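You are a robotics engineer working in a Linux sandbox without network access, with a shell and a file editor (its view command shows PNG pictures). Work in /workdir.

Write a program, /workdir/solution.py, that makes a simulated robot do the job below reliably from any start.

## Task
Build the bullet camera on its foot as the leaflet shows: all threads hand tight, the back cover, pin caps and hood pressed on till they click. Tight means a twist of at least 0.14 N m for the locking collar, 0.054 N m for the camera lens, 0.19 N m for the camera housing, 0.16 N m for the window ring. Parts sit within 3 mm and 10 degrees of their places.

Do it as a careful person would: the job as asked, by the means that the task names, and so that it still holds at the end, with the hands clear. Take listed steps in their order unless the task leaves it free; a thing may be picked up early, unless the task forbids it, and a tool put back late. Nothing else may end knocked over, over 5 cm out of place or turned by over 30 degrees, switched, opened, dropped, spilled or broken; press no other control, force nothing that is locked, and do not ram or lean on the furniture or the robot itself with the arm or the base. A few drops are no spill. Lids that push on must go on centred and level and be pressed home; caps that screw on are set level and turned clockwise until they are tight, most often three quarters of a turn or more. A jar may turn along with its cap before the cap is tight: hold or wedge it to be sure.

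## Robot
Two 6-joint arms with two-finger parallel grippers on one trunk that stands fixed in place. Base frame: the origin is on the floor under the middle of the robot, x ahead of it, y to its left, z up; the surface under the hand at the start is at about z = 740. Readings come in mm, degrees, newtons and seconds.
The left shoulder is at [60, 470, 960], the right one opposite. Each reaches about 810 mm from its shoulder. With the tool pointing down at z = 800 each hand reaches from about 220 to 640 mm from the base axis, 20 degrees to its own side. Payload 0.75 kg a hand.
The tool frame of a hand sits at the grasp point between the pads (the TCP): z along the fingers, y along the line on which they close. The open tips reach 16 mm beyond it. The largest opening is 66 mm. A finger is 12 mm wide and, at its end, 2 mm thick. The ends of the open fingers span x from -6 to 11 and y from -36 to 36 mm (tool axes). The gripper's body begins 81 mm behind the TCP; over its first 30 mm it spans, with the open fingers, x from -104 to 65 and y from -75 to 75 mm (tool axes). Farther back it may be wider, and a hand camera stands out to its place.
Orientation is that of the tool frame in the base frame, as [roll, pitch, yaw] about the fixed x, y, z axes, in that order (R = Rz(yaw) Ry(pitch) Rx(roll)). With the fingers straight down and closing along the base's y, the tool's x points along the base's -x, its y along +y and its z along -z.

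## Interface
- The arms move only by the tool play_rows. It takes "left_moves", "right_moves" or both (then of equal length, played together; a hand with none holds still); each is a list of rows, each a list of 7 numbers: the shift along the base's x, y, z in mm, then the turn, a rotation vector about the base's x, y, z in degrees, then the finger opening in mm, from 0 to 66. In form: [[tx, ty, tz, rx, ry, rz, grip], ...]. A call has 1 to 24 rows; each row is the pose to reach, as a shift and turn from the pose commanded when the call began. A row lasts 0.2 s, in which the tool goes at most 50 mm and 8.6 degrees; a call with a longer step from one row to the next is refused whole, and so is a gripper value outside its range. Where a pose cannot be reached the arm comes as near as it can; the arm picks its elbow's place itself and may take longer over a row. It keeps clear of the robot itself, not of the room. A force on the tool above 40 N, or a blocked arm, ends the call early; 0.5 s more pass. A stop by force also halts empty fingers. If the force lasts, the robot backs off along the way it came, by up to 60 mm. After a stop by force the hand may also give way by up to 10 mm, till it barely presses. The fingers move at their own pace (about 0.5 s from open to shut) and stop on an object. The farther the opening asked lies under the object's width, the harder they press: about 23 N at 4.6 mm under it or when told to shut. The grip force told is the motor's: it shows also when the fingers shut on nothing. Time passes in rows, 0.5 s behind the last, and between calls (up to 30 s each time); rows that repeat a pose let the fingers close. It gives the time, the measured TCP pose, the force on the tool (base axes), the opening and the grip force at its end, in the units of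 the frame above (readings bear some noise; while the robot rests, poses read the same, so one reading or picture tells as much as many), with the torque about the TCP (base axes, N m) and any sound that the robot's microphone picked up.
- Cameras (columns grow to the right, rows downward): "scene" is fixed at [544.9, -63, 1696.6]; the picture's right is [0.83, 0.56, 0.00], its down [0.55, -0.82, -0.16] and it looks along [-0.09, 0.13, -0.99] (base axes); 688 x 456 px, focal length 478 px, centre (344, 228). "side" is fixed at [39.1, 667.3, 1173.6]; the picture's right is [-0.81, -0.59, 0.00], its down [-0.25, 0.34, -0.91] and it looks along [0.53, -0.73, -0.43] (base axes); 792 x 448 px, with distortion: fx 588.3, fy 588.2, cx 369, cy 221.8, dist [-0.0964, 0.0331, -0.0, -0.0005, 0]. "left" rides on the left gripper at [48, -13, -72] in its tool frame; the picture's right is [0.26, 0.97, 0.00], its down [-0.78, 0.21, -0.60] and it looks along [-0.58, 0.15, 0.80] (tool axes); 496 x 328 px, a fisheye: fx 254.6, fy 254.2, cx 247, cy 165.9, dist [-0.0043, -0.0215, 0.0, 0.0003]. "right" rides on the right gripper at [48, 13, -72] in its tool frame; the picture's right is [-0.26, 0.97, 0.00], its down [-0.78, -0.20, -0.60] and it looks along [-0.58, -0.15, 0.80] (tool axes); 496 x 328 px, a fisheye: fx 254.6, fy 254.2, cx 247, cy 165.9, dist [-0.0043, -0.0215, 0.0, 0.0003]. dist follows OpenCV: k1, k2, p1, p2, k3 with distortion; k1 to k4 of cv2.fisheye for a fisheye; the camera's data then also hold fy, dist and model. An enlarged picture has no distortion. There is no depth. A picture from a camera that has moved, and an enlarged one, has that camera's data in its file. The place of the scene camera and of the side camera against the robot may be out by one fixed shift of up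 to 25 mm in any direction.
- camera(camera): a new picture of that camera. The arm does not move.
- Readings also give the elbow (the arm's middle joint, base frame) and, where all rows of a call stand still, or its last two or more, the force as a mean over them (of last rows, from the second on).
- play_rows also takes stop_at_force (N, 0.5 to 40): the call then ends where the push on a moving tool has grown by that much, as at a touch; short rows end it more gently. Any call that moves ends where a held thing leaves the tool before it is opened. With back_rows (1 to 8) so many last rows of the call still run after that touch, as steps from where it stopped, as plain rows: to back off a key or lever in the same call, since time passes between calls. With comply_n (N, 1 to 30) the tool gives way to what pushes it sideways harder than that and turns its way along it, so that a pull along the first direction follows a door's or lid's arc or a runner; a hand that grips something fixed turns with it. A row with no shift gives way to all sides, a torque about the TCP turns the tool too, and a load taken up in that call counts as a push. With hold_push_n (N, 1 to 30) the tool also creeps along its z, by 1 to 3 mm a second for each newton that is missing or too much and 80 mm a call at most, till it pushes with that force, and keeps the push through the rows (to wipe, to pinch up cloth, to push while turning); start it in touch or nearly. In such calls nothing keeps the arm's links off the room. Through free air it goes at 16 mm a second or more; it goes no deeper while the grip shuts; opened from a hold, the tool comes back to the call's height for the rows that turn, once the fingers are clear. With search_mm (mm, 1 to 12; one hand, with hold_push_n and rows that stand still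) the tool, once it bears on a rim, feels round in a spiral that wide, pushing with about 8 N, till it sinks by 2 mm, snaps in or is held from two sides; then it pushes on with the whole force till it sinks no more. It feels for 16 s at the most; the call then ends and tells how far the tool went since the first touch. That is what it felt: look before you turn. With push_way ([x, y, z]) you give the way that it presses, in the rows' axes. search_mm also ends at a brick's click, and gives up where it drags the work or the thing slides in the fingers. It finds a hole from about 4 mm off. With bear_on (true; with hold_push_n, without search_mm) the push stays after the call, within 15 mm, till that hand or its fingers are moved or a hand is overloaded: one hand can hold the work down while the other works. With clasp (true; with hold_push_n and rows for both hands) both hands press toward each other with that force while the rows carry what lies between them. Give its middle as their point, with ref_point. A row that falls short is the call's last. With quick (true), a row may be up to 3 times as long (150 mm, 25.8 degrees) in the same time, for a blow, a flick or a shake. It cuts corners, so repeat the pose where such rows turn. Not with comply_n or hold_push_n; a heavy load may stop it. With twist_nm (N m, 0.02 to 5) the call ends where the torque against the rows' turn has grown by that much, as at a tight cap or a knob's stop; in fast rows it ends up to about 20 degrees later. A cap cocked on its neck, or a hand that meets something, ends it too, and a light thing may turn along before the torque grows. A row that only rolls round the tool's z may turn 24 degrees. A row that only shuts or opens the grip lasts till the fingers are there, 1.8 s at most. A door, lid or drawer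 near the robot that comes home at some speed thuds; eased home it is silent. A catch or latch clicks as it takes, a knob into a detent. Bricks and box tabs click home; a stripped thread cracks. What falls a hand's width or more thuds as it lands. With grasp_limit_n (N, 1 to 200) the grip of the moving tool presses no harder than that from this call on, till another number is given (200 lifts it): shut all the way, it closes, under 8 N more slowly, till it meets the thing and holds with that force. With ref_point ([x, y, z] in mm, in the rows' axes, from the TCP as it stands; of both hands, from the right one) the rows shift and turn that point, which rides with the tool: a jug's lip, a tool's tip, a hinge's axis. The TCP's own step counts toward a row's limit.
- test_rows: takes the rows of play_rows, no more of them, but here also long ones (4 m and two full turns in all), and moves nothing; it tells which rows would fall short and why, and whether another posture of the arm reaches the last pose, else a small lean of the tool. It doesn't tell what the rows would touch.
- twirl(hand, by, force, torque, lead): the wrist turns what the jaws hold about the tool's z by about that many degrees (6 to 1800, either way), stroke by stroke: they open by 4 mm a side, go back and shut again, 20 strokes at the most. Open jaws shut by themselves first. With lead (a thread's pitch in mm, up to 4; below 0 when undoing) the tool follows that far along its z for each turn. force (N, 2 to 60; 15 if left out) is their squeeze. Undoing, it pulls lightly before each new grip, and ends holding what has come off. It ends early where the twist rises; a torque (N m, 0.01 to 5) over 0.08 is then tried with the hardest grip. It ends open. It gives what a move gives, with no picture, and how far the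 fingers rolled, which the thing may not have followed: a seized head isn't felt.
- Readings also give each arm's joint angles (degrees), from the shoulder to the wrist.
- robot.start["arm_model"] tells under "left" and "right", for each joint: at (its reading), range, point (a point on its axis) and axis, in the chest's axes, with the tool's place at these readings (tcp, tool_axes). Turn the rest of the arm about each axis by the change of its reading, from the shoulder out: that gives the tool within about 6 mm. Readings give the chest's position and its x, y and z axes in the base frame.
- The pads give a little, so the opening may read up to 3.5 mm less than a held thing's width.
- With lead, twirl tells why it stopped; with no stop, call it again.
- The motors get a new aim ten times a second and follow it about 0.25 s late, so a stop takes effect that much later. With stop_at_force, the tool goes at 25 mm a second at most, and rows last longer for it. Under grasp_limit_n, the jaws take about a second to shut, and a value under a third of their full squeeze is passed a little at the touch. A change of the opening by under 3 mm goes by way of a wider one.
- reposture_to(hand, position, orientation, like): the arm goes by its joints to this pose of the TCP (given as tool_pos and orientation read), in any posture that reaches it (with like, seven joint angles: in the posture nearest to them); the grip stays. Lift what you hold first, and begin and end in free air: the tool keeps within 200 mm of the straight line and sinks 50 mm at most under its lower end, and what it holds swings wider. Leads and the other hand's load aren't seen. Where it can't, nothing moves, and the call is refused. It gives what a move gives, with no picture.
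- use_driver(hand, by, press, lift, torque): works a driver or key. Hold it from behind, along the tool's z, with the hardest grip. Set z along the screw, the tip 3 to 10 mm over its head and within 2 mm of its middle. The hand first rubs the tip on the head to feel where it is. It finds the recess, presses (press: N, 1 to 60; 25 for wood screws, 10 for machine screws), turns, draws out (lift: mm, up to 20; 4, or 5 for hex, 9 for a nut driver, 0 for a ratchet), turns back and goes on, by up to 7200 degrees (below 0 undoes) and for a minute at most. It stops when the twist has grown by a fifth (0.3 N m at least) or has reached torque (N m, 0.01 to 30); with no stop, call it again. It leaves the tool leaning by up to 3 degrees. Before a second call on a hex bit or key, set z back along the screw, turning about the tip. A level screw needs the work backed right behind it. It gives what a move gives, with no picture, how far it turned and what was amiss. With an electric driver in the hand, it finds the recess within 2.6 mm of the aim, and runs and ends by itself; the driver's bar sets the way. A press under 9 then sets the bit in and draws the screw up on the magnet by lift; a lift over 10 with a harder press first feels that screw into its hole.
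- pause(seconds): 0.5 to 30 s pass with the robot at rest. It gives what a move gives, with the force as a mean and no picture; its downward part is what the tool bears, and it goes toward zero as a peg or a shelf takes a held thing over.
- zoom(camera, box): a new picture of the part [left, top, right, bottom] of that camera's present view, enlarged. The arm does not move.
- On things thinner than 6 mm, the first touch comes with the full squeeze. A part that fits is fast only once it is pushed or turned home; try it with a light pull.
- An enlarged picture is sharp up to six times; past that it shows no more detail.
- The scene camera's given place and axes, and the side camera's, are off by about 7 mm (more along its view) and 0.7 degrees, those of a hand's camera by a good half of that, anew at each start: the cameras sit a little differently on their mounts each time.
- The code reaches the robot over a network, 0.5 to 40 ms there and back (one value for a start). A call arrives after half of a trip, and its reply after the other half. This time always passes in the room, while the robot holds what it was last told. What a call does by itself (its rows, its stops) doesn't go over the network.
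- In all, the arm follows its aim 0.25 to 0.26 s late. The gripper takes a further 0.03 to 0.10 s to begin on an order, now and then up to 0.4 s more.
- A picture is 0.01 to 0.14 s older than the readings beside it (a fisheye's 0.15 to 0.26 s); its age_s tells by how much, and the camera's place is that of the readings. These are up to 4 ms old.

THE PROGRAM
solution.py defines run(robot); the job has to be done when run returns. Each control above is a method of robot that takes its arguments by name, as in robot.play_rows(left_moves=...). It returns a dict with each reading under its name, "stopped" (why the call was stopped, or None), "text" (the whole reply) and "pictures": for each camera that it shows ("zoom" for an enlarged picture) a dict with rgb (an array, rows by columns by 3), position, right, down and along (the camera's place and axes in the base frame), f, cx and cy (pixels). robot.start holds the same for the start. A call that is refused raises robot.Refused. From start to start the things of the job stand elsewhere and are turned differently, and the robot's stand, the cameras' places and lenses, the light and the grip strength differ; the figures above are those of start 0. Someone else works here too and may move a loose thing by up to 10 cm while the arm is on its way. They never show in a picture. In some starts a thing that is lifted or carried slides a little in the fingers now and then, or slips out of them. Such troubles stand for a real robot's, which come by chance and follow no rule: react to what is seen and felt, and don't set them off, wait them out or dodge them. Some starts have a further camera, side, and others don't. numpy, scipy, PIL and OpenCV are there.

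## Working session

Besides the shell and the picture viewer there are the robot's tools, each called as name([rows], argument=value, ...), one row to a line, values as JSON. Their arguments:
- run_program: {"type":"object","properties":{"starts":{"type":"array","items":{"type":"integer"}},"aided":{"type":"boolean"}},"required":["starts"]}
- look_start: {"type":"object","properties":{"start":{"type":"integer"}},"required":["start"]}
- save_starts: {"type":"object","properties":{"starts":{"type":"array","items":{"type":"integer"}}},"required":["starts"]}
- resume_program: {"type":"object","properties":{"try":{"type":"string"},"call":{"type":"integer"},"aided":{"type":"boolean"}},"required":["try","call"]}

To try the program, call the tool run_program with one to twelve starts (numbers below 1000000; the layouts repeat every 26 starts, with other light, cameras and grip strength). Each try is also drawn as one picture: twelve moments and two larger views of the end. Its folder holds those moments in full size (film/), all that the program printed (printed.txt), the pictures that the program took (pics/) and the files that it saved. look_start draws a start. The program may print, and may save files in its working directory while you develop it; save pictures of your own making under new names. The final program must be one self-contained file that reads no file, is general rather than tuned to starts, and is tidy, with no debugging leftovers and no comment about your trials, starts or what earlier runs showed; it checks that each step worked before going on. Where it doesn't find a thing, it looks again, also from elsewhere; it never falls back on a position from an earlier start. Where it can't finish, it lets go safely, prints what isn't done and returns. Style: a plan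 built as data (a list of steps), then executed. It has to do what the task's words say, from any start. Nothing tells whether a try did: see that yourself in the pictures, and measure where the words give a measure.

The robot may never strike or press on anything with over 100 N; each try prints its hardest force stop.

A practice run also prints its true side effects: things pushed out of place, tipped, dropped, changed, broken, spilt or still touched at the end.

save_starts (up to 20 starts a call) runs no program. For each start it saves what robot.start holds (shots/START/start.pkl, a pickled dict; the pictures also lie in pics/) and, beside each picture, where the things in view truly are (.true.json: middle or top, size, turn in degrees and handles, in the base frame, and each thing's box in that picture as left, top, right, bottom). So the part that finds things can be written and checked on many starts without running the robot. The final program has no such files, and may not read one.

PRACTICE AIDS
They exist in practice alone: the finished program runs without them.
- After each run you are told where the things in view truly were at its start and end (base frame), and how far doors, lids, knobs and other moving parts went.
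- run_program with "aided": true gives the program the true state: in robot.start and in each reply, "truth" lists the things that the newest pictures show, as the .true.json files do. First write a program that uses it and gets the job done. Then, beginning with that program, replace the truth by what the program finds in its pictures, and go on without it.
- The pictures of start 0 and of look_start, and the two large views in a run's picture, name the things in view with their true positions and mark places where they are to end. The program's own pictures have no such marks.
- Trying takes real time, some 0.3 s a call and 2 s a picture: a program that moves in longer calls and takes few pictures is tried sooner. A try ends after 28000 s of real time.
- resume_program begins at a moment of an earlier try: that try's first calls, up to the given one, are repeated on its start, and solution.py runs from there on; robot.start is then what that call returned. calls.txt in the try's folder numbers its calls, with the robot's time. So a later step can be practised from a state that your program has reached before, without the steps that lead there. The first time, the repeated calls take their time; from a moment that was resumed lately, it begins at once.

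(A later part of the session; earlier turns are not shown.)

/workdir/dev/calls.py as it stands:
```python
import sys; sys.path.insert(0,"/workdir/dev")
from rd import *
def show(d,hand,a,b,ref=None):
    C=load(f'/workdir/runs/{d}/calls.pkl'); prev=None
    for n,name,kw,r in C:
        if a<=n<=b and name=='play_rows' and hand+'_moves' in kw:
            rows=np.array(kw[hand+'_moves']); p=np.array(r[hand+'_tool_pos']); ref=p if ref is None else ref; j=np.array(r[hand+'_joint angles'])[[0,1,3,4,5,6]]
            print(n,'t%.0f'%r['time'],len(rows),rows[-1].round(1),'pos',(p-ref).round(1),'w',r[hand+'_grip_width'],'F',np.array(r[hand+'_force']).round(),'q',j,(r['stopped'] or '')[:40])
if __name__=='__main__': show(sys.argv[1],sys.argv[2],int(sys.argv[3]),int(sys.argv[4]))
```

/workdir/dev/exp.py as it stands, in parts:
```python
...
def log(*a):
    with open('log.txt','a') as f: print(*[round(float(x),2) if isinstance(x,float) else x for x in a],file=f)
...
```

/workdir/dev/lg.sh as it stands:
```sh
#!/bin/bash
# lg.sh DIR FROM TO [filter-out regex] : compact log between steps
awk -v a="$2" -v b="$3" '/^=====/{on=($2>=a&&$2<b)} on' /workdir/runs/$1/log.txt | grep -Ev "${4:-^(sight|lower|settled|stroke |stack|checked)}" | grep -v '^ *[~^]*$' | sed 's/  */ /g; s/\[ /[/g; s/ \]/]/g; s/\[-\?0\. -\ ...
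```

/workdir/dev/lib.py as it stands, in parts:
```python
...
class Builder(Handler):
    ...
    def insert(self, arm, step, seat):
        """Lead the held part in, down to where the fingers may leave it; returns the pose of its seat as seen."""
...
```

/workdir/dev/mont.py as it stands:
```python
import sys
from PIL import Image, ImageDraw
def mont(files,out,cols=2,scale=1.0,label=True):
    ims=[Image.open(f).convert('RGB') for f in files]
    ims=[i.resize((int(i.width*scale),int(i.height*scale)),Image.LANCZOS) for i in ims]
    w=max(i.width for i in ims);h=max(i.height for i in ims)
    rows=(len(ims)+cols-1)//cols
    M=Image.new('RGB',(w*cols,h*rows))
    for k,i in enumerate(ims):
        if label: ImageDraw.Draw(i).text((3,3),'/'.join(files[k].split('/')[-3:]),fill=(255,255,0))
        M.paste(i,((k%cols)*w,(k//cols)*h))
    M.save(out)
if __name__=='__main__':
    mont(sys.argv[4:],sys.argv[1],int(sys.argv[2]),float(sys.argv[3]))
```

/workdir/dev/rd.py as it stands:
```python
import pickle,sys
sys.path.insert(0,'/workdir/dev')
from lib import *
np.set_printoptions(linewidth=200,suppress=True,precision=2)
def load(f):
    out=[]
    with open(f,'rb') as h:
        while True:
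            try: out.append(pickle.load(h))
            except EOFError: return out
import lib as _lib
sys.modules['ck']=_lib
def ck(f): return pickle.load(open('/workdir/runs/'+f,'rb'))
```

View /tmp/a.png

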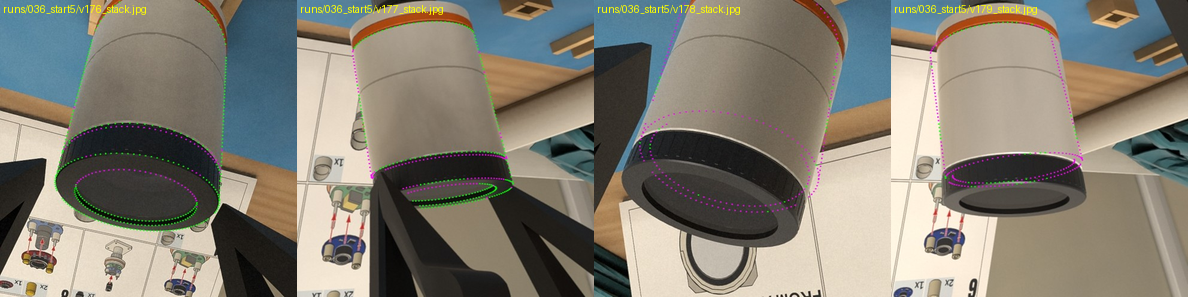

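```bash
cd /workdir && python - <<'E'
import sys; sys.path.insert(0,'dev')
from calls import *
C=load('runs/036_start5/calls.pkl')
k=[n for n,name,kw,r in C if r.get('stopped')][0]
for n,name,kw,r in C:
    if k-14<=n<=k+3 and name=='play_rows' and 'left_moves' in kw:
        print(n,len(kw['left_moves']),np.array(kw['left_moves'][-1]).round(1),np.array(r['left_tool_pos']),r['left_grip_width'],r['left_gripper_force'],'F',np.array(r['left_force']),'M',r['left_moment'])
E
```

```text
1361 1 [ 0.  0.  0.  0.  0.  0. 65.] [527.3  19.8 879.6] 65.0 0.2 F [ 8.7 -6.7  1. ] M [0.04, 0.17, -0.04]
1362 14 [ -5.8 -11.2  12.2  -6.2  -1.   89.   65. ] [524.5  13.1 889. ] 65.0 0.0 F [-10.4  16.1  -0.2] M [-0.05, -0.13, 0.0]
1363 1 [ 0.  0.  0.  0.  0.  0. 65.] [524.3  12.8 889. ] 65.0 0.1 F [-11.2  16.4  -0.5] M [-0.07, -0.13, -0.01]
1366 1 [0. 0. 0. 0. 0. 0. 0.] [524.1  12.6 889. ] 54.0 12.3 F [-9.3 14.1 -0.7] M [-0.13, 0.0, 0.03]
1367 3 [  2.    6.4   6.8   0.9  -0.5 -20.8   0. ] [523.1  14.3 887.3] 54.9 10.8 F [ 11.1 -14.3  -1.2] M [0.01, 0.15, 0.44]
1368 3 [ -0.9   1.6  -4.1   1.7  -0.2 -20.6   0. ] [523.9  15.6 883.7] 54.9 11.3 F [ 11.7 -13.5  -1. ] M [0.12, 0.0, 0.43]
1369 7 [  4.3   3.1 -15.5   4.2   1.  -47.6   0. ] [527.   21.5 877.8] 55.2 11.1 F [-13.9  10.7   0.9] M [0.02, -0.08, 0.34]
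1370 1 [ 0.  0.  0.  0.  0.  0. 65.] [527.7  21.4 878. ] 65.0 0.0 F [ 9.  -6.6  0.9] M [0.02, 0.19, -0.02]
1371 14 [ -6.1 -11.5  11.9  -6.2  -1.   89.   65. ] [523.1  12.6 887.9] 65.0 0.1 F [-4.6  7.8  1.4] M [0.11, 0.15, 0.0]
1372 1 [0. 0. 0. 0. 0. 0. 0.] [523.1  12.3 888.4] 54.9 10.9 F [-5.5  6.8  1.6] M [0.17, -0.04, 0.12]
1373 3 [  2.5   6.7   7.5   0.9  -0.5 -20.8   0. ] [523.4  14.4 885.9] 54.9 13.3 F [ 10.8 -15.5   0.9] M [0.05, 0.02, 0.45]
1374 3 [ -1.2   1.8  -3.9   1.7  -0.2 -20.6   0. ] [522.2  18.  883.6] 54.6 12.6 F [ 7.2 -9.9  0. ] M [0.23, 0.12, 0.53]
1375 7 [  4.5   2.5 -15.5   4.2   1.  -47.6   0. ] [525.8  21.6 875.4] 20.4 0.5 F [-8.8  6.3 -1. ] M [-0.16, 0.0, -0.01]
1378 1 [ 0.  0.  0.  0.  0.  0. 64.] [526.2  22.3 876.3] 64.4 0.0 F [-11.5   8.2  -0.6] M [-0.17, -0.08, -0.03]
```

```bash
cd /workdir && python - <<'E'
import sys,re; sys.path.insert(0,'dev')
from calls import *
for st,step,hand in((0,15,'left'),(2,15,'left')):
    C=load(f'runs/036_start{st}/calls.pkl')
    k=int([l for l in open(f'runs/036_start{st}/log.txt') if l.startswith(f'===== {step} ')][0].split()[6])
    for n,name,kw,r in C:
        if k-36<=n<=k and name=='play_rows' and hand+'_moves' in kw and kw[hand+'_moves'][-1][6]==0:
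            print(n,len(kw[hand+'_moves']),np.array(r[hand+'_tool_pos']),r[hand+'_grip_width'],r[hand+'_gripper_force'],'F',np.array(r[hand+'_force']),'M',r[hand+'_moment'],r[hand+'_orientation'])
E
grep -B3 -A8 "STOPPED" runs/036_start12/log.txt | cut -c1-200
```

```text
1627 3 [529.8  30.4 882.3] 54.1 11.4 F [  8.7 -11.3  -1.5] M [0.03, 0.13, 0.13] [-177.3, 38.6, 164.9]
1628 3 [530.6  30.  883.2] 54.1 11.2 F [ 7.7 -9.2 -2.2] M [-0.04, 0.13, 0.09] [-176.2, 39.0, 144.2]
1629 7 [532.7  28.2 889.2] 54.1 11.1 F [-12.7   7.7   2.4] M [-0.04, 0.0, 0.16] [-176.2, 41.9, 94.6]
1632 1 [528.8  28.3 881.3] 54.1 10.9 F [-1.5  3.8  1.9] M [-0.04, 0.1, 0.02] [-178.1, 37.9, -175.1]
1633 3 [530.   30.3 881.7] 54.1 11.7 F [  9.1 -12.4  -2.6] M [0.1, 0.13, 0.19] [-177.2, 38.6, 164.9]
1634 3 [529.6  30.2 883. ] 54.1 11.2 F [ 11.  -12.2  -1.5] M [0.03, 0.05, 0.12] [-176.4, 38.9, 143.7]
1635 7 [532.2  27.9 889. ] 54.1 10.9 F [-11.8   5.6   1.6] M [0.02, -0.11, 0.44] [-176.1, 41.8, 94.6]
1642 1 [527.9  28.9 881.1] 54.1 11.3 F [ 1.  -1.2  2.1] M [-0.1, 0.07, -0.06] [-178.9, 37.4, -176.1]
1643 3 [528.6  31.5 881.4] 54.8 10.8 F [ 1.6 -1.4 -3.5] M [-0.22, -0.1, 0.08] [-177.1, 38.3, 164.7]
1644 3 [529.6  31.2 882.1] 54.8 10.8 F [ 8.8 -8.8 -3.3] M [-0.23, -0.07, 0.05] [-176.2, 38.9, 144.1]
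1645 7 [533.1  30.3 886.7] 54.8 11.0 F [-14.3   8.3   2.8] M [0.02, -0.05, 0.09] [-176.1, 41.5, 94.6]
1648 1 [528.2  28.4 880.5] 54.6 10.6 F [-9.1 14.2 -0.2] M [-0.17, 0.02, -0.15] [-178.3, 37.9, -175.3]
1649 3 [529.   31.3 880.4] 54.8 10.2 F [ 3.9 -4.2 -3.6] M [-0.15, -0.1, 0.15] [-177.0, 38.3, 164.8]
1650 3 [530.4  31.1 880.9] 55.0 11.0 F [  9.5 -10.7  -1.5] M [0.22, 0.02, 0.26] [-176.2, 38.9, 144.1]
1651 7 [533.1  29.  886.3] 55.0 11.7 F [-15.6   8.9   1.2] M [-0.1, 0.07, 0.2] [-176.1, 41.5, 94.7]
1654 1 [528.5  28.4 880.2] 54.6 10.3 F [-5.   7.1  1.1] M [0.08, 0.18, -0.05] [-178.3, 37.9, -175.4]
1655 3 [529.1  31.3 880.5] 54.8 11.5 F [  9.5 -11.7  -1.6] M [0.2, 0.08, 0.28] [-177.1, 38.4, 164.7]
1656 3 [530.3  30.9 880.8] 55.0 12.4 F [ 10.2 -11.   -2. ] M [0.12, 0.07, 0.3] [-176.4, 38.9, 144.1]
1657 7 [533.   28.4 886.9] 54.8 11.6 F [-14.6   8.6   2.2] M [0.07, 0.02, 0.3] [-176.1, 41.5, 94.6]
1417 1 [526.   24.7 883.6] 54.0 10.9 F [-10.7  13.8   0.1] M [-0.07, -0.17, -0.04] [-177.2, 32.9, -176.3]
1418 3 [527.   26.8 885.1] 54.0 10.7 F [ 10.  -12.6   0. ] M [0.16, 0.11, 0.14] [-176.4, 34.4, 163.8]
1419 3 [529.1  27.3 887.2] 54.0 10.2 F [  8.9 -10.3  -0.5] M [0.07, 0.09, 0.07] [-176.2, 35.6, 143.3]
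1420 7 [532.7  27.  891.8] 54.4 10.7 F [-13.5   8.6   2.8] M [-0.02, 0.1, 0.13] [-178.0, 38.0, 93.4]
1423 1 [526.5  24.5 882.6] 54.0 11.0 F [-9.2 11.5  0.5] M [-0.02, -0.11, 0.08] [-177.1, 33.0, -176.4]
1424 3 [527.6  26.7 884.3] 54.0 10.8 F [ 11.8 -13.7  -1.1] M [0.14, 0.04, 0.07] [-176.2, 34.3, 163.7]
1425 3 [529.4  27.6 886.3] 54.0 10.3 F [ 12.  -12.4  -0.7] M [0.03, 0.12, 0.07] [-176.1, 35.7, 143.1]
1426 7 [532.3  26.3 891. ] 54.0 10.5 F [-13.1   7.8   2.7] M [0.08, -0.05, 0.43] [-177.8, 37.9, 93.7]
1432 1 [525.9  24.6 882.3] 54.0 11.6 F [ 0.3 -0.3  3.9] M [0.23, 0.18, 0.05] [-177.2, 33.0, -176.4]
1433 3 [527.   27.3 883.1] 54.4 9.9 F [  9.6 -11.7  -1.7] M [0.26, 0.06, 0.24] [-176.2, 34.1, 163.5]
1434 3 [528.7  28.5 884.3] 54.7 10.8 F [ 10.3 -12.   -1.8] M [0.26, 0.06, 0.2] [-176.0, 35.3, 143.2]
1435 7 [535.8  31.7 889.5] 53.6 10.1 F [-15.6  11.2   2.4] M [0.06, -0.2, 0.38] [-177.7, 37.8, 93.8]
1438 1 [525.9  24.8 883. ] 54.0 11.3 F [-8.2  9.3  2.1] M [0.12, -0.13, 0.14] [-177.2, 33.3, -176.4]
1439 3 [527.   27.  883.5] 54.4 9.6 F [  8.3 -11.4  -0.7] M [0.24, 0.04, 0.15] [-176.3, 34.3, 163.7]
1440 3 [528.9  28.3 884.8] 54.7 10.7 F [ 10.3 -11.4  -1.4] M [0.2, 0.02, 0.19] [-176.1, 35.4, 143.2]
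1441 7 [532.8  28.5 888.3] 54.7 10.7 F [-14.9   9.8   1.7] M [0.11, -0.09, 0.39] [-177.8, 37.5, 94.1]
1444 1 [525.9  24.7 881.9] 54.0 11.1 F [ 1.5 -1.3  2.6] M [0.36, 0.26, 0.01] [-177.1, 33.0, -176.4]
1445 3 [526.7  27.2 882.7] 54.4 11.7 F [ 10.2 -13.6  -1.3] M [0.26, 0.06, 0.29] [-176.3, 34.1, 163.5]
1446 3 [528.6  28.8 884.3] 54.7 9.9 F [ 11.1 -11.2  -1.1] M [0.27, 0.04, 0.17] [-175.9, 35.4, 143.1]
1447 7 [532.5  28.6 888.2] 54.7 11.9 F [-13.9  10.2   1.9] M [0.08, -0.04, 0.14] [-177.9, 37.4, 93.9]
sight right 0.4 223 [ 1.09 -0.91 -0.02 -0.04 -0.04  0.01]
seen v144 cap 0.93/0 [-2.9  1.1  0.9 -0.  -0.1 -0. ] at [  96.  -306.2   -9.1] tilt 0.1 TRUE 97 -306 -10.0 y168 t0
settled 3 [-0.62 -0.04  0.4 ]
STOPPED stopped in row 2 (right hand): the force on the tool passed its limit at 40 N (the readings are from after the stop); the commanded pose is now the measured one
TROUBLE the right arm was stopped
sight left 0.76 715 [ 0.66  0.19 -0.36 -0.01  0.08  0.01]
sight left 0.79 793 [-0.03 -0.28 -0.29  0.01 -0.01 -0.02]
sight left 0.83 920 [-0.96 -0.05  0.2   0.01 -0.05 -0.01]
sight left 0.94 362 [ 0.07  0.21 -0.08  0.06  0.01  0.03]
sight left 0.89 415 [-0.38  0.61  0.25 -0.08 -0.01  0.  ]
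sight left 0.81 621 [-0.47 -0.09  0.33  0.06 -0.03 -0.06]
sight left 0.82 756 [-0.49 -0.67  0.05  0.01 -0.09  0.01]
```

```bash
cd /workdir && grep -B9 "STOPPED" runs/036_start12/log.txt | cut -c1-200 | head -8; python - <<'E'
import sys,re; sys.path.insert(0,'dev')
from calls import *
C=load('runs/036_start12/calls.pkl')
k=[n for n,name,kw,r in C if r.get('stopped')][0]
show('036_start12','right',k-10,k+3)
E
dev/lg.sh 036_start12 11 13 '^(sight|lower|checked|stack|found|insp)' | head -40; python dev/mont.py /tmp/a.png 3 0.8 runs/036_start12/v14[2-4]*
```

```text
HEARD snap
press 6 [ 0.55  0.41 -0.64] [-3.9  2.9  6.4] ['snap']
stack v142  0.75/308 [ 0.2  0.1 -0.2 -0.4 -0.1 -0.2] at [ 0.9 -0.8 29.8] tilt 0.4 [-1.8 -1.8  1.9]
placed v142 cap 0.78/169 [ 0.2  0.4 -1.4 -1.4 -1.  -0. ] at [  0.4 -17.6  94.6] tilt 0.1 TRUE 0 -18 95.0 y-106 t0
===== 12 cap t 1556.4 call 1181 cpu 152 real 2386 rss 254
plan cap [  99. -307.   -4.] tilt 0 cost 20.2 right lean 10 grasp -10 w 9.0 16.0 to [-162. -117.    0.] t0 t 1556.4
sight right 0.4 223 [ 1.09 -0.91 -0.02 -0.04 -0.04  0.01]
seen v144 cap 0.93/0 [-2.9  1.1  0.9 -0.  -0.1 -0. ] at [  96.  -306.2   -9.1] tilt 0.1 TRUE 97 -306 -10.0 y168 t0
1183 t1566 22 [ 168.8 -137.8  -86.4  -44.8  -27.5  107.5   16. ] pos [0. 0. 0.] w 16.8 F [4. 2. 2.] q [  28.6   65.7   32.7   -5.3   71.2 -146.9] 
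1184 t1567 1 [ 0.  0.  0.  0.  0.  0. 16.] pos [-0.2 -0.1 -0.7] w 16.8 F [4. 1. 2.] q [  28.6   65.7   32.8   -5.3   71.1 -146.9] 
1187 t1568 3 [ -5.1   5.9 -16.3  -0.1  -0.    0.7  16. ] pos [ -3.9   0.5 -18.6] w 16.8 F [-14.  -8.   3.] q [  28.8   66.2   35.4   -5.5   68.4 -146.7] 
1188 t1570 2 [ 3.4  3.   5.7  0.   0.   0.  16. ] pos [ -2.6   2.6 -16.2] w 16.8 F [-3. -2.  1.] q [  29.    68.    31.    -5.5   71.4 -146.5] 
1189 t1570 2 [ 2.2 -5.4  4.3  0.   0.   0.  16. ] pos [ -3.9   1.6 -18.4] w 16.8 F [17. 10. -3.] q [  29.    68.1   31.3   -5.4   71.5 -146.8] 
1190 t1571 2 [-1.5  3.9 -4.4  0.   0.   0.  16. ] pos [ -3.8   1.8 -18.5] w 16.8 F [-4. -3.  1.] q [  29.    68.    31.5   -5.4   71.3 -146.8] 
1191 t1573 2 [ 3.5  0.4  2.   0.   0.   0.  16. ] pos [3.9 5.7 3.2] w 16.8 F [-3. -3.  1.] q [  29.    68.6   26.4   -5.4   74.3 -146.8] stopped in row 2 (right hand): the force
1192 t1574 1 [ 0.  0.  0.  0.  0.  0. 17.] pos [ 0.9  3.8 -7.4] w 16.8 F [24. 13. -5.] q [  29.    68.4   28.7   -5.5   72.8 -146.9] 
1193 t1579 24 [-206.9 -228.3  248.8   19.2    3.9 -139.7   17. ] pos [-197.3 -219.   259.7] w 16.8 F [10.  3.  4.] q [ 12.1   1.3  90.5  -2.9  86.8 -24.1] 
1194 t1581 7 [-87.6 -34.4 -21.9   1.6   3.8 -36.1  17. ] pos [-287.9 -253.6  247.9] w 16.8 F [ 1. -1.  4.] q [  7.6 -13.9 109.4  -0.9  86.8   7.6] 
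===== 11 cap t 1462.2 call 1100 cpu 143 real 2235 rss 254
plan cap [-141. -273. 6.] tilt 0 cost 11.9 right lean 5 grasp -5 w 9.0 22.0 to [-162. -117. 0.] t0 t 1462.2
seen v131 cap 0.96/0 [1.6 2.1 0.4 -0.2 -0.3 0.] at [-139.1 -271. 0.4] tilt 0.3 TRUE -139 -270 0.0 y82 t0
settled 4 [0.12 -0.65 0.03]
closed 7.6 [0.55 -0.79 0.01]
held v132 cap 0.83/63 [-0.4 -0. 1.5 -0.3 0.6 0.] at [-164.8 -116.8 13.2] tilt 0.3 TRUE -163 -117 13.0 y-87 t0
plan cap [-161. -117. 6.] tilt 0 cost 6.8 left lean 20 grasp 20 w 9.0 22.0 LAST t 1490.4
seen v133 cap 0.98/0 [0.3 -0. -0.4 -0.3 -0.2 0.] at [-160.6 -116.8 -0.4] tilt 0.4 TRUE -161 -117 0.0 y-87 t0
settled 3 [-0.42 -0.06 0.29]
closed 7.6 [-0.22 -0.58 0.39]
held v134 cap 0.68/106 [-0.1 -0.5 1.9 0.5 0.7 -0.] at [1.9 -13. 111.4] tilt 1.5 TRUE 1 -13 112.0 y-106 t1
settled 1 [-1.09 -0.4 0.86]
settled 2 [-0.15 -0.28 0.87]
held v136 cap 0.71/91 [-0.2 0.6 -0. 1.3 -0.1 -0.] at [2. -17.3 95.7] tilt 2.9 TRUE 2 -18 96.0 y-106 t1
inserted -0.07 [0.28 0.26 1.64 2.25 1.47 0.26]
placed v138 cap 0.79/156 [-0.8 0.2 -0.7 2. -0.5 -0.] at [0.7 -17.3 95.8] tilt 2.1 TRUE 0 -18 96.0 y-106 t0
placed v140 cap 0.74/168 [-0.4 -0. -0.4 -0.7 1.1 0.] at [-0.2 -17.3 95.9] tilt 1.4 TRUE 0 -18 96.0 y-106 t0
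settled 1 [0. 0.09 -0.56]
press 3 [0.65 -0.14 0.45] [8.8 -6.4 7.7] []
HEARD snap
press 6 [0.55 0.41 -0.64] [-3.9 2.9 6.4] ['snap']
placed v142 cap 0.78/169 [0.2 0.4 -1.4 -1.4 -1. -0.] at [0.4 -17.6 94.6] tilt 0.1 TRUE 0 -18 95.0 y-106 t0
===== 12 cap t 1556.4 call 1181 cpu 152 real 2386 rss 254
plan cap [99. -307. -4.] tilt 0 cost 20.2 right lean 10 grasp -10 w 9.0 16.0 to [-162. -117. 0.] t0 t 1556.4
seen v144 cap 0.93/0 [-2.9 1.1 0.9 -0. -0.1 -0.] at [96. -306.2 -9.1] tilt 0.1 TRUE 97 -306 -10.0 y168 t0
settled 3 [-0.62 -0.04 0.4]
STOPPED stopped in row 2 (right hand): the force on the tool passed its limit at 40 N (the readings are from after the stop); the commanded pose is now the measured one
TROUBLE the right arm was stopped
plan cap [96. -306. -3.] tilt 0 cost 16.0 right lean 20 grasp 20 w 9.0 16.0 to [-162. -117. 0.] t0 t 1652.1
seen v145 cap 0.92/0 [1. -1.3 -0.5 -0.2 -0.4 -0.] at [97. -307.5 -9.6] tilt 0.5 TRUE 97 -306 -10.0 y168 t0
settled 1 [0.26 0.53 1.87]
unsettled [-0.24 0.48 1.86]
plan cap [97. -308. -4.] tilt 0 cost 16.5 right lean 15 grasp -15 w 9.0 16.0 to [-162. -117. 0.] t0 t 1680.0
seen v146 cap 0.94/0 [-1.8 0.6 0.6 0. 0.3 -0.] at [95.2 -307. -9.] tilt 0.2 TRUE 97 -306 -10.0 y168 t0
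settled 9 [-0.15 0.18 3.26]
settled 7 [0.26 -0.27 1.01]
closed 7.2 [-1.84 -0.39 0.69]
held v147 cap 0.85/40 [-0.1 0.2 1.2 0.4 0.6 -0.] at [-169.2 -122.4 5.1] tilt 1.7 TRUE -167 -122 5.0 y-164 t1
plan cap [-159. -115. 6.] tilt 0 cost 2.4 left lean 15 grasp 15 w 9.0 22.0 LAST t 1719.7
seen v148 cap 0.94/0 [0.1 0.2 -0.4 -0.3 -0.2 0.] at [-158.5 -115.2 -0.4] tilt 0.4 TRUE -158 -115 0.0 y-165 t0
```

```bash
cd /workdir && dev/lg.sh 036_start12 6 7 '^(sight|lower|checked|found|insp|settled)' | head -32; echo; dev/lg.sh 036_start9 10 11 '^(sight|lower|checked|found|insp|stack)' | head -34
```

```text
===== 6 sensor t 539.5 call 414 cpu 70 real 787 rss 254
plan sensor [-135. 235. 13.] tilt 0 cost 1.3 left lean 15 grasp 15 w 44.6 58.0 LAST t 539.5
seen v58 sensor 0.79/0 [-0.2 1. -0.2 -0.1 0. -180.] at [-135.2 236. 7.8] tilt 0.1 TRUE -135 235 8.0 y0 t0
plan sensor [-135. 236. 13.] tilt 0 cost 1.0 left lean 15 grasp 15 w 44.6 58.0 LAST t 544.8
seen v59 sensor 0.96/0 [-0.4 -2.1 0.7 0.2 -1. 179.9] at [-135.6 233.9 8.5] tilt 0.6 TRUE -135 235 8.0 y0 t0
plan sensor [-136. 234. 13.] tilt 1 cost 1.3 left lean 14 grasp 15 w 44.6 58.0 LAST t 554.4
seen v60 sensor 0.79/0 [0.7 1.5 -0.8 -0. -0.1 0.1] at [-134.9 235.4 7.7] tilt 0.6 TRUE -135 235 8.0 y0 t0
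closed 40.8 [0.59 0.8 -0.06]
stack v61 0.81/372 [0.3 0.1 -0.6 -0.2 -0.1 0.] at [1.2 0.2 29.4] tilt 0.2 [-2.6 -1.2 2.]
held v61 sensor 0.27/329 [0.5 -0.1 2.8 5.1 -0.5 0.] at [-1.9 -0.9 110.6] tilt 5.6 TRUE -3 0 113.0 y1 t13
TROUBLE the sensor does not sit in the fingers as it should
held v63 sensor 0.31/191 [0.4 1.1 1.6 0.1 0.4 0.] at [-132.7 235.5 24.5] tilt 1.8 TRUE -131 235 28.0 y-169 t16
plan sensor [-135. 236. 13.] tilt 0 cost 1.1 left lean 15 grasp 15 w 44.6 58.0 LAST t 675.1
seen v64 sensor 0.96/0 [-0.5 -3.4 0.6 -0.1 1. -179.4] at [-135.4 232.3 8.6] tilt 0.6 TRUE -135 233 8.0 y-169 t0
plan sensor [-135. 232. 14.] tilt 1 cost 1.6 left lean 14 grasp 15 w 44.6 58.0 LAST t 685.5
seen v65 sensor 0.87/0 [0.3 1.4 -0.5 -0.1 1.6 -129.9] at [-135. 233.7 8.] tilt 0.8 TRUE -135 233 8.0 y-169 t0
plan sensor [-135. 234. 13.] tilt 1 cost 2.1 left lean 15 grasp 15 w 44.6 58.0 LAST t 695.0
seen v66 sensor 0.75/0 [0.4 -0.8 0.2 -0.4 -1.9 130.6] at [-134.7 233. 8.2] tilt 0.8 TRUE -135 233 8.0 y-169 t0
plan sensor [-135. 233. 13.] tilt 1 cost 1.6 left lean 14 grasp 15 w 44.6 58.0 LAST t 700.5
seen v67 sensor 0.84/0 [-0.2 1.1 -0.1 -0.6 0.3 -0.7] at [-134.9 234.1 8.1] tilt 0.1 TRUE -135 233 8.0 y-169 t0
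closed 40.8 [0.42 0.3 -0.07]
stack v68 0.79/378 [0.2 0.2 -0.5 0. -0.1 -0.1] at [1.4 0.3 29.5] tilt 0.1 [-2.3 -0.6 2.]
held v68 sensor 0.24/356 [-0.7 -1.1 3.4 5. -1.2 -0.1] at [-3.3 -1.8 113.] tilt 5.0 TRUE -4 -1 115.0 y179 t14
TROUBLE the sensor does not sit in the fingers as it should
held v70 sensor 0.28/191 [0.1 3.4 0.8 0.8 0.4 -0.] at [-132.6 237.9 21.1] tilt 1.2 TRUE -131 236 25.0 y19 t16
plan sensor [-135. 234. 13.] tilt 0 cost 1.3 left lean 15 grasp 15 w 44.6 58.0 LAST t 817.8
seen v71 sensor 0.94/0 [-0.2 -1. 0.7 0.6 0.2 -0.9] at [-135.6 233.1 8.7] tilt 0.6 TRUE -135 234 8.0 y19 t0
closed 43.2 [0.68 0.14 -0.09]
stack v72 0.81/361 [-0.3 0.1 -0.4 -0.2 -0.1 0.1] at [1.2 0.4 29.6] tilt 0.2 [-2.7 -1.6 1.9]
held v72 sensor 0.76/323 [0.1 -1.5 -0.1 0.3 2.3 -0.2] at [0.1 0.5 109.5] tilt 1.9 TRUE -1 1 110.0 y179 t2
stack v74 0.83/376 [0.2 0.2 -0.4 -0.2 -0.1 0.1] at [1.5 0.5 29.6] tilt 0.3 [-2.6 -1.5 1.7]
held v74 sensor 0.76/323 [-0. 0.2 0.2 0. 0.1 -0.1] at [1.8 0.1 112.2] tilt 0.5 TRUE 1 0 113.0 y180 t1

===== 10 infrared t 1044.5 call 884 cpu 91 real 1855 rss 256
plan infrared [-135. 155. 12.] tilt 0 cost 4.2 left lean 35 grasp 35 w 44.6 58.0 LAST t 1044.5
seen v116 infrared 0.78/0 [-0. 0.3 0.1 0.4 -0.6 -180.] at [-135. 155.3 8.1] tilt 0.4 TRUE -135 154 7.5 y0 t0
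plan infrared [-135. 155. 12.] tilt 0 cost 3.1 left lean 30 grasp 30 w 44.6 58.0 LAST t 1052.8
seen v117 infrared 0.81/0 [-0.4 -1. 0. -0.5 0.2 179.8] at [-135.4 154.3 8.1] tilt 0.3 TRUE -135 154 7.5 y0 t0
plan infrared [-135. 154. 12.] tilt 0 cost 4.2 left lean 35 grasp 35 w 44.6 58.0 LAST t 1063.1
seen v118 infrared 0.63/0 [0.6 0.4 -0. -0. -1.6 162.] at [-134.8 154.7 8.1] tilt 0.9 TRUE -135 154 7.5 y0 t0
plan infrared [-135. 155. 12.] tilt 1 cost 2.4 left lean 26 grasp 25 w 44.6 58.0 LAST t 1073.6
seen v119 infrared 0.79/0 [-0.8 0.3 -0. -0.5 -0.5 41.2] at [-135.6 154.9 8.1] tilt 0.4 TRUE -135 154 7.5 y0 t0
plan infrared [-136. 155. 12.] tilt 0 cost 4.4 left lean 25 grasp 25 w 44.6 58.0 LAST t 1083.6
seen v120 infrared 0.75/0 [-0.3 -0.5 0. -0.5 -1.2 69.2] at [-135.9 154.4 8.1] tilt 0.9 TRUE -135 154 7.5 y0 t0
plan infrared [-136. 154. 12.] tilt 1 cost 1.8 left lean 24 grasp 25 w 44.6 58.0 LAST t 1095.6
seen v121 infrared 0.78/0 [0.3 0.2 -0.1 1.9 1.2 -110.7] at [-135.7 154.7 8.] tilt 1.2 TRUE -135 154 7.5 y0 t0
plan infrared [-136. 155. 12.] tilt 1 cost 2.4 left lean 26 grasp 25 w 44.6 58.0 LAST t 1099.5
seen v122 infrared 0.87/0 [-0.1 0. 0.2 1.4 1.8 -161.5] at [-135.7 154.7 8.2] tilt 0.4 TRUE -135 154 7.5 y0 t0
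plan infrared [-136. 155. 13.] tilt 0 cost 4.2 left lean 35 grasp 35 w 44.6 58.0 LAST t 1110.9
seen v123 infrared 0.67/0 [0.7 0.5 0.1 0.4 2. -179.2] at [-135. 155.2 8.3] tilt 1.0 TRUE -135 154 7.5 y0 t0
plan infrared [-135. 155. 13.] tilt 1 cost 3.3 left lean 31 grasp 30 w 44.6 58.0 LAST t 1121.0
seen v124 infrared 0.80/0 [-0.4 -0.5 0.1 -0.3 -2.1 179.1] at [-135.4 154.7 8.4] tilt 0.4 TRUE -135 154 7.5 y0 t0
TROUBLE the infrared could not be brought into a fit grasp
plan infrared [-135. 155. 13.] tilt 0 cost 4.2 left lean 35 grasp 35 w 44.6 58.0 LAST t 1208.8
seen v125 infrared 0.77/0 [0.4 0.6 -0.2 -0.7 -0.2 0.] at [-135. 155.3 8.2] tilt 0.4 TRUE -135 154 7.5 y0 t0
settled 1 [0.55 -0.38 0.12]
closed 43.2 [0.24 -1.1 -0.26]
held v126 infrared 0.64/321 [0.1 0.9 0.4 1. -3. -0.3] at [-2.7 -1.6 117.4] tilt 2.9 TRUE -3 -2 117.5 y-1 t3
held v128 infrared 0.64/322 [0. -0. 0.2 -0.5 -0.2 0.2] at [5.9 0.3 123.] tilt 1.0 TRUE 6 0 122.5 y0 t1
settled 2 [-0.06 0.76 5.96]
settled 7 [-0.61 0.32 0.61]
held v130 infrared 0.76/255 [0. 0.2 -0.2 0.9 -0.5 -0.4] at [0.6 -0.8 94.4] tilt 0.4 TRUE 0 -1 93.5 y0 t1
inserted -0.99 [-0.03 -0.41 1.63 0.17 -0.06 1.85]
placed v132 infrared 0.76/299 [-0.2 -0.4 -0.1 0.6 -0.8 1.7] at [0.5 -0.4 92.3] tilt 1.0 TRUE 0 -1 92.5 y0 t0
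```

```bash
cd /workdir && dev/lg.sh 036_start8 11 13 '^(sight|checked|found|insp|stack)' | head -50; echo; dev/lg.sh 036_start0 -1 0 '^(sight|checked)'; grep -A12 TROUBLE runs/036_start0/log.txt | grep -v ^sight | head; grep -A60 TROUBLE runs/036_start0/log.txt | grep found
```

```text
===== 11 cap t 1136.2 call 942 cpu 116 real 1921 rss 259
plan cap [-49. -269. 6.] tilt 0 cost 3.2 right lean 25 grasp 25 w 9.0 22.0 LAST t 1136.2
seen v122 cap 0.93/0 [1. 1.1 0.1 -0.8 -0.1 -0.] at [-48.2 -268. -0.] tilt 0.8 TRUE -48 -268 0.0 y38 t0
settled 3 [0.17 -0.21 0.58]
closed 7.8 [-0.67 0.26 0.4]
held v123 cap 0.62/103 [0.1 0.3 2.4 -1.2 0.4 -0.] at [1.6 -16.9 114.8] tilt 1.0 TRUE 2 -16 114.0 y-136 t0
settled 0 [1.32 0.27 5.89]
settled 5 [-0.3 -0.2 -0.08]
lower 0 [1.02 0.74 6.84] [-15.4 -12. -1.2]
lower 0 [0.14 0.2 4.84] [10.2 6.6 0.3]
lower 0 [1.41 1.22 4.44] [-17.4 -11.8 1.]
lower 0 [-0.45 -0.29 3.75] [7.7 5. -2.]
lower 0 [-0.76 0.07 0.26] [14. 10.8 -1.]
held v125 cap 0.74/74 [0.2 0.7 -0.6 -0.1 0.1 -0.] at [0.5 -17.3 96.] tilt 2.2 TRUE 0 -18 96.0 y-136 t1
inserted 0.26 [0.03 -0.35 1.4 -1.55 1.4 0.34]
placed v127 cap 0.72/138 [-0. 0.3 -0.2 0.6 -0.5 -0.] at [0.3 -17.1 96.3] tilt 0.7 TRUE 0 -17 96.0 y-136 t0
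placed v129 cap 0.80/138 [0.3 0.1 -0. -0.4 -0.8 -0.] at [0.3 -16.9 96.1] tilt 1.3 TRUE 0 -17 96.0 y-136 t0
settled 3 [0.44 0.17 -1.58]
lower 0 [1.36 0.84 2.1] [6.1 5.5 3.2]
lower 0 [0.6 0.4 2.] [10.9 9.1 -1.]
lower 0 [1.55 0.74 1.67] [11.1 10.9 3.9]
lower 0 [0.43 0.11 2.] [11.9 12.6 -0.3]
lower 0 [0.19 -0.12 1.86] [13. 11.6 3.]
lower 1 [0.53 -0.49 1.5] [11.5 9.7 5.6]
press 3 [0.74 -1.07 0.07] [5.8 5.1 7.7] []
press 6 [0.35 -1.38 -1.34] [6.6 4.4 11.8] []
press 9 [-0.02 -1.67 -1.35] [-2. -3.2 11.3] []
press 12 [0.04 -1.59 -1.45] [0.2 -1.8 14.2] []
press 15 [0.15 -1.56 -1.48] [-3.3 -4.2 15.5] []
press 18 [0.25 -1.56 -1.58] [1.2 -0.6 20.] []
press 21 [-0.22 -2.75 -1.36] [-8. -7.6 19.1] []
placed v131 cap 0.82/136 [0.3 0.7 0.3 0.1 0. 0.] at [0.6 -16.5 96.1] tilt 1.3 TRUE 0 -17 96.0 y-131 t0
TROUBLE the cap is not down on its seat
placed v133 cap 0.88/140 [-0.1 0.3 0.7 -0.5 0.1 -0.] at [0.6 -16.4 96.2] tilt 1.1 TRUE 0 -17 96.0 y-131 t0
placed v135 cap 0.75/130 [0.4 -0.1 0.1 0.8 -0.7 -0.] at [0.5 -16.6 95.9] tilt 2.2 TRUE 0 -17 96.0 y-131 t0
settled 2 [0.31 0.63 0.93]
lower 0 [-0.24 -0.21 2.93] [15.4 14. -2.5]
lower 0 [0.87 0.66 2.28] [11.6 12. 2.]
lower 0 [1.06 0.76 2.25] [11.2 9.7 1.7]
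lower 1 [0.38 0.25 2.18] [13.3 12.6 -1.1]
HEARD snap
press 3 [0.06 0.16 -0.02] [2.6 2. 4.6] ['snap']
placed v137 cap 0.89/132 [-0.3 -0. -0.8 -0.7 0.8 0.] at [0.4 -16.8 94.7] tilt 1.2 TRUE 0 -17 95.0 y-131 t0
===== 12 cap t 1236.4 call 1036 cpu 125 real 2123 rss 259
plan cap [15. 100. 6.] tilt 0 cost 12.2 left lean 35 grasp 35 w 9.0 22.0 LAST t 1236.4
seen v139 cap 0.70/0 [0.4 -0.1 -0.2 -0.1 -0.3 -0.] at [15.3 99.9 -0.] tilt 0.3 TRUE 16 100 0.0 y154 t0
settled 2 [-0.42 0.26 2.26]
lower 0 [-0.25 0.1 2.98] [-14.7 7.5 3.6]
lower 0 [0.02 0. -0.53] [-15.3 7. 3.8]
settled 2 [0.09 0.38 0.56]

===== -1 survey t 0.0 call 0 cpu 1 real 0 rss 98
found cover q0.83 [-82. 70. 38.] t0 y43 TRUE -82 70 0.0 y44 t0
found hood q0.93 [40. -189. 24.] t0 y156 TRUE 39 -189 -0.5 y156 t0
found window q0.88 [-33. -89. 8.] t0 y0 TRUE -33 -89 0.0 y71 t0
found housing q0.69 [-238. 17. 22.] t14 y-0 TRUE -237 16 -5.0 y-118 t12
found collar q0.75 [-73. 305. 4.] t41 y-0 TRUE -73 305 -2.0 y-15 t39
found lens q0.90 [63. -102. 13.] t0 y-0 TRUE 62 -102 0.0 y-146 t0
found cap q0.88 [54. -44. 6.] t0 y0 TRUE 53 -44 0.0 y-1 t0
found spacer q0.85 [42. 68. 6.] t0 y-0 TRUE 42 68 -0.5 y19 t0
found spacer q0.83 [58. -19. 6.] t0 y-0 TRUE 57 -19 -0.5 y-60 t0
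found spacer q0.83 [-209. 86. 5.] t0 y-0 TRUE -209 86 -0.5 y102 t0
found spacer q0.72 [-181. 289. 6.] t0 y0 TRUE -181 289 -0.5 y55 t0
found cap q0.57 [-135. -318. -4.] t0 y-1 TRUE -135 -317 -10.0 y156 t0
inspected v1 housing 0.89/0 at [-231.2 15.6 -4.7] tilt 11.9 TRUE -237 16 -5.0 y-118 t12
inspected v3 collar 0.83/0 at [-73.5 302. -0.6] tilt 39.9 TRUE -73 305 -2.0 y-15 t39
inspected v5 spacer 0.00/0 at [-185.9 282.3 2.] tilt 25.0 TRUE -181 289 -0.5 y55 t0
inspected v7 cap 0.93/0 at [-134.9 -318.9 -10.] tilt 0.0 TRUE -135 -317 -10.0 y156 t0
found spacer q0.60 [-200. 60. 2.] t90 y-1 TRUE -209 86 -0.5 y102 t0
inspected v9 spacer 0.21/0 at [-199.3 64.4 4.2] tilt 85.7 TRUE -209 86 -0.5 y102 t0
found spacer q0.48 [147. 156. -2.] t97 y7 TRUE 42 68 -0.5 y19 t0
inspected v11 spacer 0.13/0 at [148.5 144.4 -4.1] tilt 95.9 TRUE 42 68 -0.5 y19 t0
found spacer q0.43 [-199. -10. 4.] t89 y-0 TRUE -209 86 -0.5 y102 t0
inspected v13 spacer 0.00/0 at [-204.6 -14.6 4.6] tilt 90.0 TRUE -209 86 -0.5 y102 t0
missing ['spacer']
TROUBLE no spacer is in sight
found spacer q0.85 [-187.  220.    6.] t0 y0 TRUE -186 220 -0.5 y21 t0
```

```bash
cd /workdir && cat src/j_seeing.py | sed -n '/^def postures/,/^def find_parts/p'; python dev/mont.py /tmp/a.png 4 0.7 runs/036_start12/v06[0-3]* runs/036_start12/v06[78]* runs/036_start12/v07[12]*
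```

```text
def postures(kind):
    """The ways in which a part may stand, lean or lie."""
    rings = [(0, 1), (12, 8), (24, 12), (36, 16), (48, 16), (KINDS[kind].lying[-1], 20)]
    if KINDS[kind].width < 20:
        rings = [(0, 1), (25, 6), (90, 9)] if kind == "spacer" else [(0, 1), (25, 6), (90, 18), (180, 1)]
    return [rot(rot(UP * (180 if kind == "spacer" and tilt == 90 else 360) * i / count)[:, 0] * tilt)
            for tilt, count in rings for i in range(count)]


def rested(kind, R, places):
    """The origins of a part that is turned by R and rests on the ground with its middle over those places."""
    points = (cloud(kind, 1 + KINDS[kind].width // 10) - UP * length(kind) / 2) @ R.T
    points = points[points[:, 2] < points[:, 2].min() - TABLE]
    heights = (ground(places[:, None] + points) - points[:, 2]).max(1)
    return np.c_[places[:, :2], heights] - R[:, 2] * length(kind) / 2


def match(kind, views, R, origins, others, blur, handicaps=0.0):
    """Of the poses with these origins, the one whose edges best suit the pictures; and its score."""
    T, scores, total = pose(origins.mean(0), R), np.zeros(len(origins)), 0.3
    middle = R[:, 2] * length(kind) / 2
    for view in views:
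        points, tangents, _ = view.edges_of(SHAPES[kind], T, others)
        if len(points) >= 10:
            some = slice(None, None, len(points) // 80 + 1)
            pixels, normals = view.normals(apply(T, points[some]), tangents[some] @ R.T)
            shifts = view.pixels(origins + middle) - view.pixels(T[:3, 3] + middle)
            scores += edge_scores(view, pixels, normals, shifts, blur)
            total += 1
    scores = scores / total - handicaps
    return scores.max(), pose(origins[scores.argmax()], R)


def colour_share(kind, views, T):
    """How much of the part's shape at T has the part's colours in the pictures."""
    points = cloud(kind, 1 + KINDS[kind].width // 10)
    points = apply(T, points + (2 if KINDS[kind].width < 20 else 0.8) * unit(UP * length(kind) / 2 - points))
    hits = []
    for view in views:
        u, v = np.rint(view.pixels(points[view.shows(points)])).astype(int).T
        hits += list(np.isin(view.colours[v, u], KINDS[kind].shades))
    return np.mean(hits) if hits else 0.0


def polish(kind, views, T, shift, tilt, others, search=0):
    """Fit a part from T, which is that far out in place and tilt; returns how well it fits, from 0 to 1, and its pose."""
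    shape, symmetry, near = SHAPES[kind], KINDS[kind].symmetry, views[0].lens.get("model") != "fisheye"
    middle = pose(apply(T, UP * length(kind) / 2))
    sigma = spread((*shift, 0.01, 0.01, 0.01), T, middle) + spread((0, 0, 0, tilt, tilt, 6 if symmetry else 0), T, pose(middle[:3, 3], T[:3, :3]))
    found = fit(shape, views, T, sigma, search, others, reaches=(8, 6, 4, 3, 2, 2)[0 if near else 1:])
    if symmetry:
        turned = max((match(kind, views, found.T[:3, :3] @ rot(UP * yaw), found.T[None, :3, 3], others, 1.5)
                      for yaw in range(0, 360 // symmetry, 10)), key=lambda option: option[0])[1]
        found = fit(shape, views, turned, sigma, 0, others, reaches=(4, 3, 2, 2))
    return found.share * min(1.0, (0.55 if near else 0.25) + colour_share(kind, views, found.T)), found.T


def held_pose(kind, views, T, pads, others):
    """Fit a part that was last known at T, and may have slid between the pads or turned about them."""

    def settled(start):
        found = fit(SHAPES[kind], views, start, spread((1.5, 0.4, 1.5, 1, 3, 1), start, pads), 0, others, reaches=(7, 5, 4, 3, 2.5, 2))
        step = gap(pads, found.T @ inv(T) @ pads)
        return found.share - 0.008 * norm(step[:3]) - 0.003 * norm(step[3:]), found

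    results = [settled(T)]
    if results[0][0] < 0.8:
        ticks, options = np.arange(-7, 7.1, 0.7), []
        slides = np.array([(x, y, z) for x in ticks for y in (-0.6, 0, 0.6) for z in ticks if np.hypot(x, z) < 8])
        for pivot in (0, -5, 5, -10, 10, -16, 16, -23, 23, -30, 30):
            P = pads @ turn(y=pivot) @ inv(pads) @ T
            handicaps = 0.004 * norm(slides, axis=1) + 0.001 * abs(pivot)
            options.append(match(kind, views, P[:3, :3], P[:3, 3] + slides @ pads[:3, :3].T, others, 5, handicaps))
        results += [settled(P) for _, P in sorted(options, key=lambda option: -option[0])[:3]]
    return max(results, key=lambda result: result[0])[1]


def nearest_views(views, kind, place):
    """The five pictures that show a part at that place best."""
    around = place * (1, 1, 0) + UP * ground(place) + np.vstack([cloud(kind, 12), UP])
    return sorted(views, key=lambda view: -view.shows(around).mean() ** 2 * view.scale(place))[:5]


def examine(kind, views, place, reach, turns, parts):
    """The best pose of a part near that place, in any of those postures; and how well it fits, from 0 to 1."""
    ticks = np.arange(-reach, reach + 0.1, 0.8 + reach / 12)
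    places = place + np.array([(x, y, 0) for x in ticks for y in ticks if np.hypot(x, y) <= reach + 1])
    views = nearest_views(views, kind, place)
    others = [(p.shape, p.T) for p in parts if norm(p.middle - place) < 90] + [(SHAPES["kit"], pose())] * bool(ground(place, -10))
    blur = float(np.clip(np.round(1.2 * views[0].scale(place)), 2, 5))
    options = sorted((match(kind, views[:4], R, rested(kind, R, places), (), blur) for R in turns), key=lambda o: -o[0])
    results = [(0.0, options[0][1])]
    middle = lift(length(kind) / 2)
    flipped = [(score, T @ middle @ turn(x=180) @ inv(middle)) for score, T in options[:2] if kind in ("cap", "lens") and T[2, 2] < 0.5]
    for score, T in options[:4] + flipped:
        if score > 0.17:
            quality, free = polish(kind, views, T, (3, 3, 1.5), 5, others)
            results.append((quality - 0.05 * (1 + (KINDS[kind].width < 20) + (free[2, 2] < -0.5)), free))
            for start in (T, free):
                if angle(start[:3, 2], UP) < 5 + 150 / KINDS[kind].width:
                    level = swing(start[:3, 2], UP) @ start[:3, :3]
                    origin = rested(kind, level, apply(start, [UP * length(kind) / 2]))[0]
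                    results.append(polish(kind, views, pose(origin, level), (2, 2, 0.2), 0, others))
    quality, T = max(results, key=lambda result: result[0])
    witnesses = sum(view.shows(apply(T, [UP * length(kind) / 2]))[0] for view in views)
    return quality * (1 if witnesses > 1 else 0.72), T


def find_parts(views, parts, kinds, mistaken):
```

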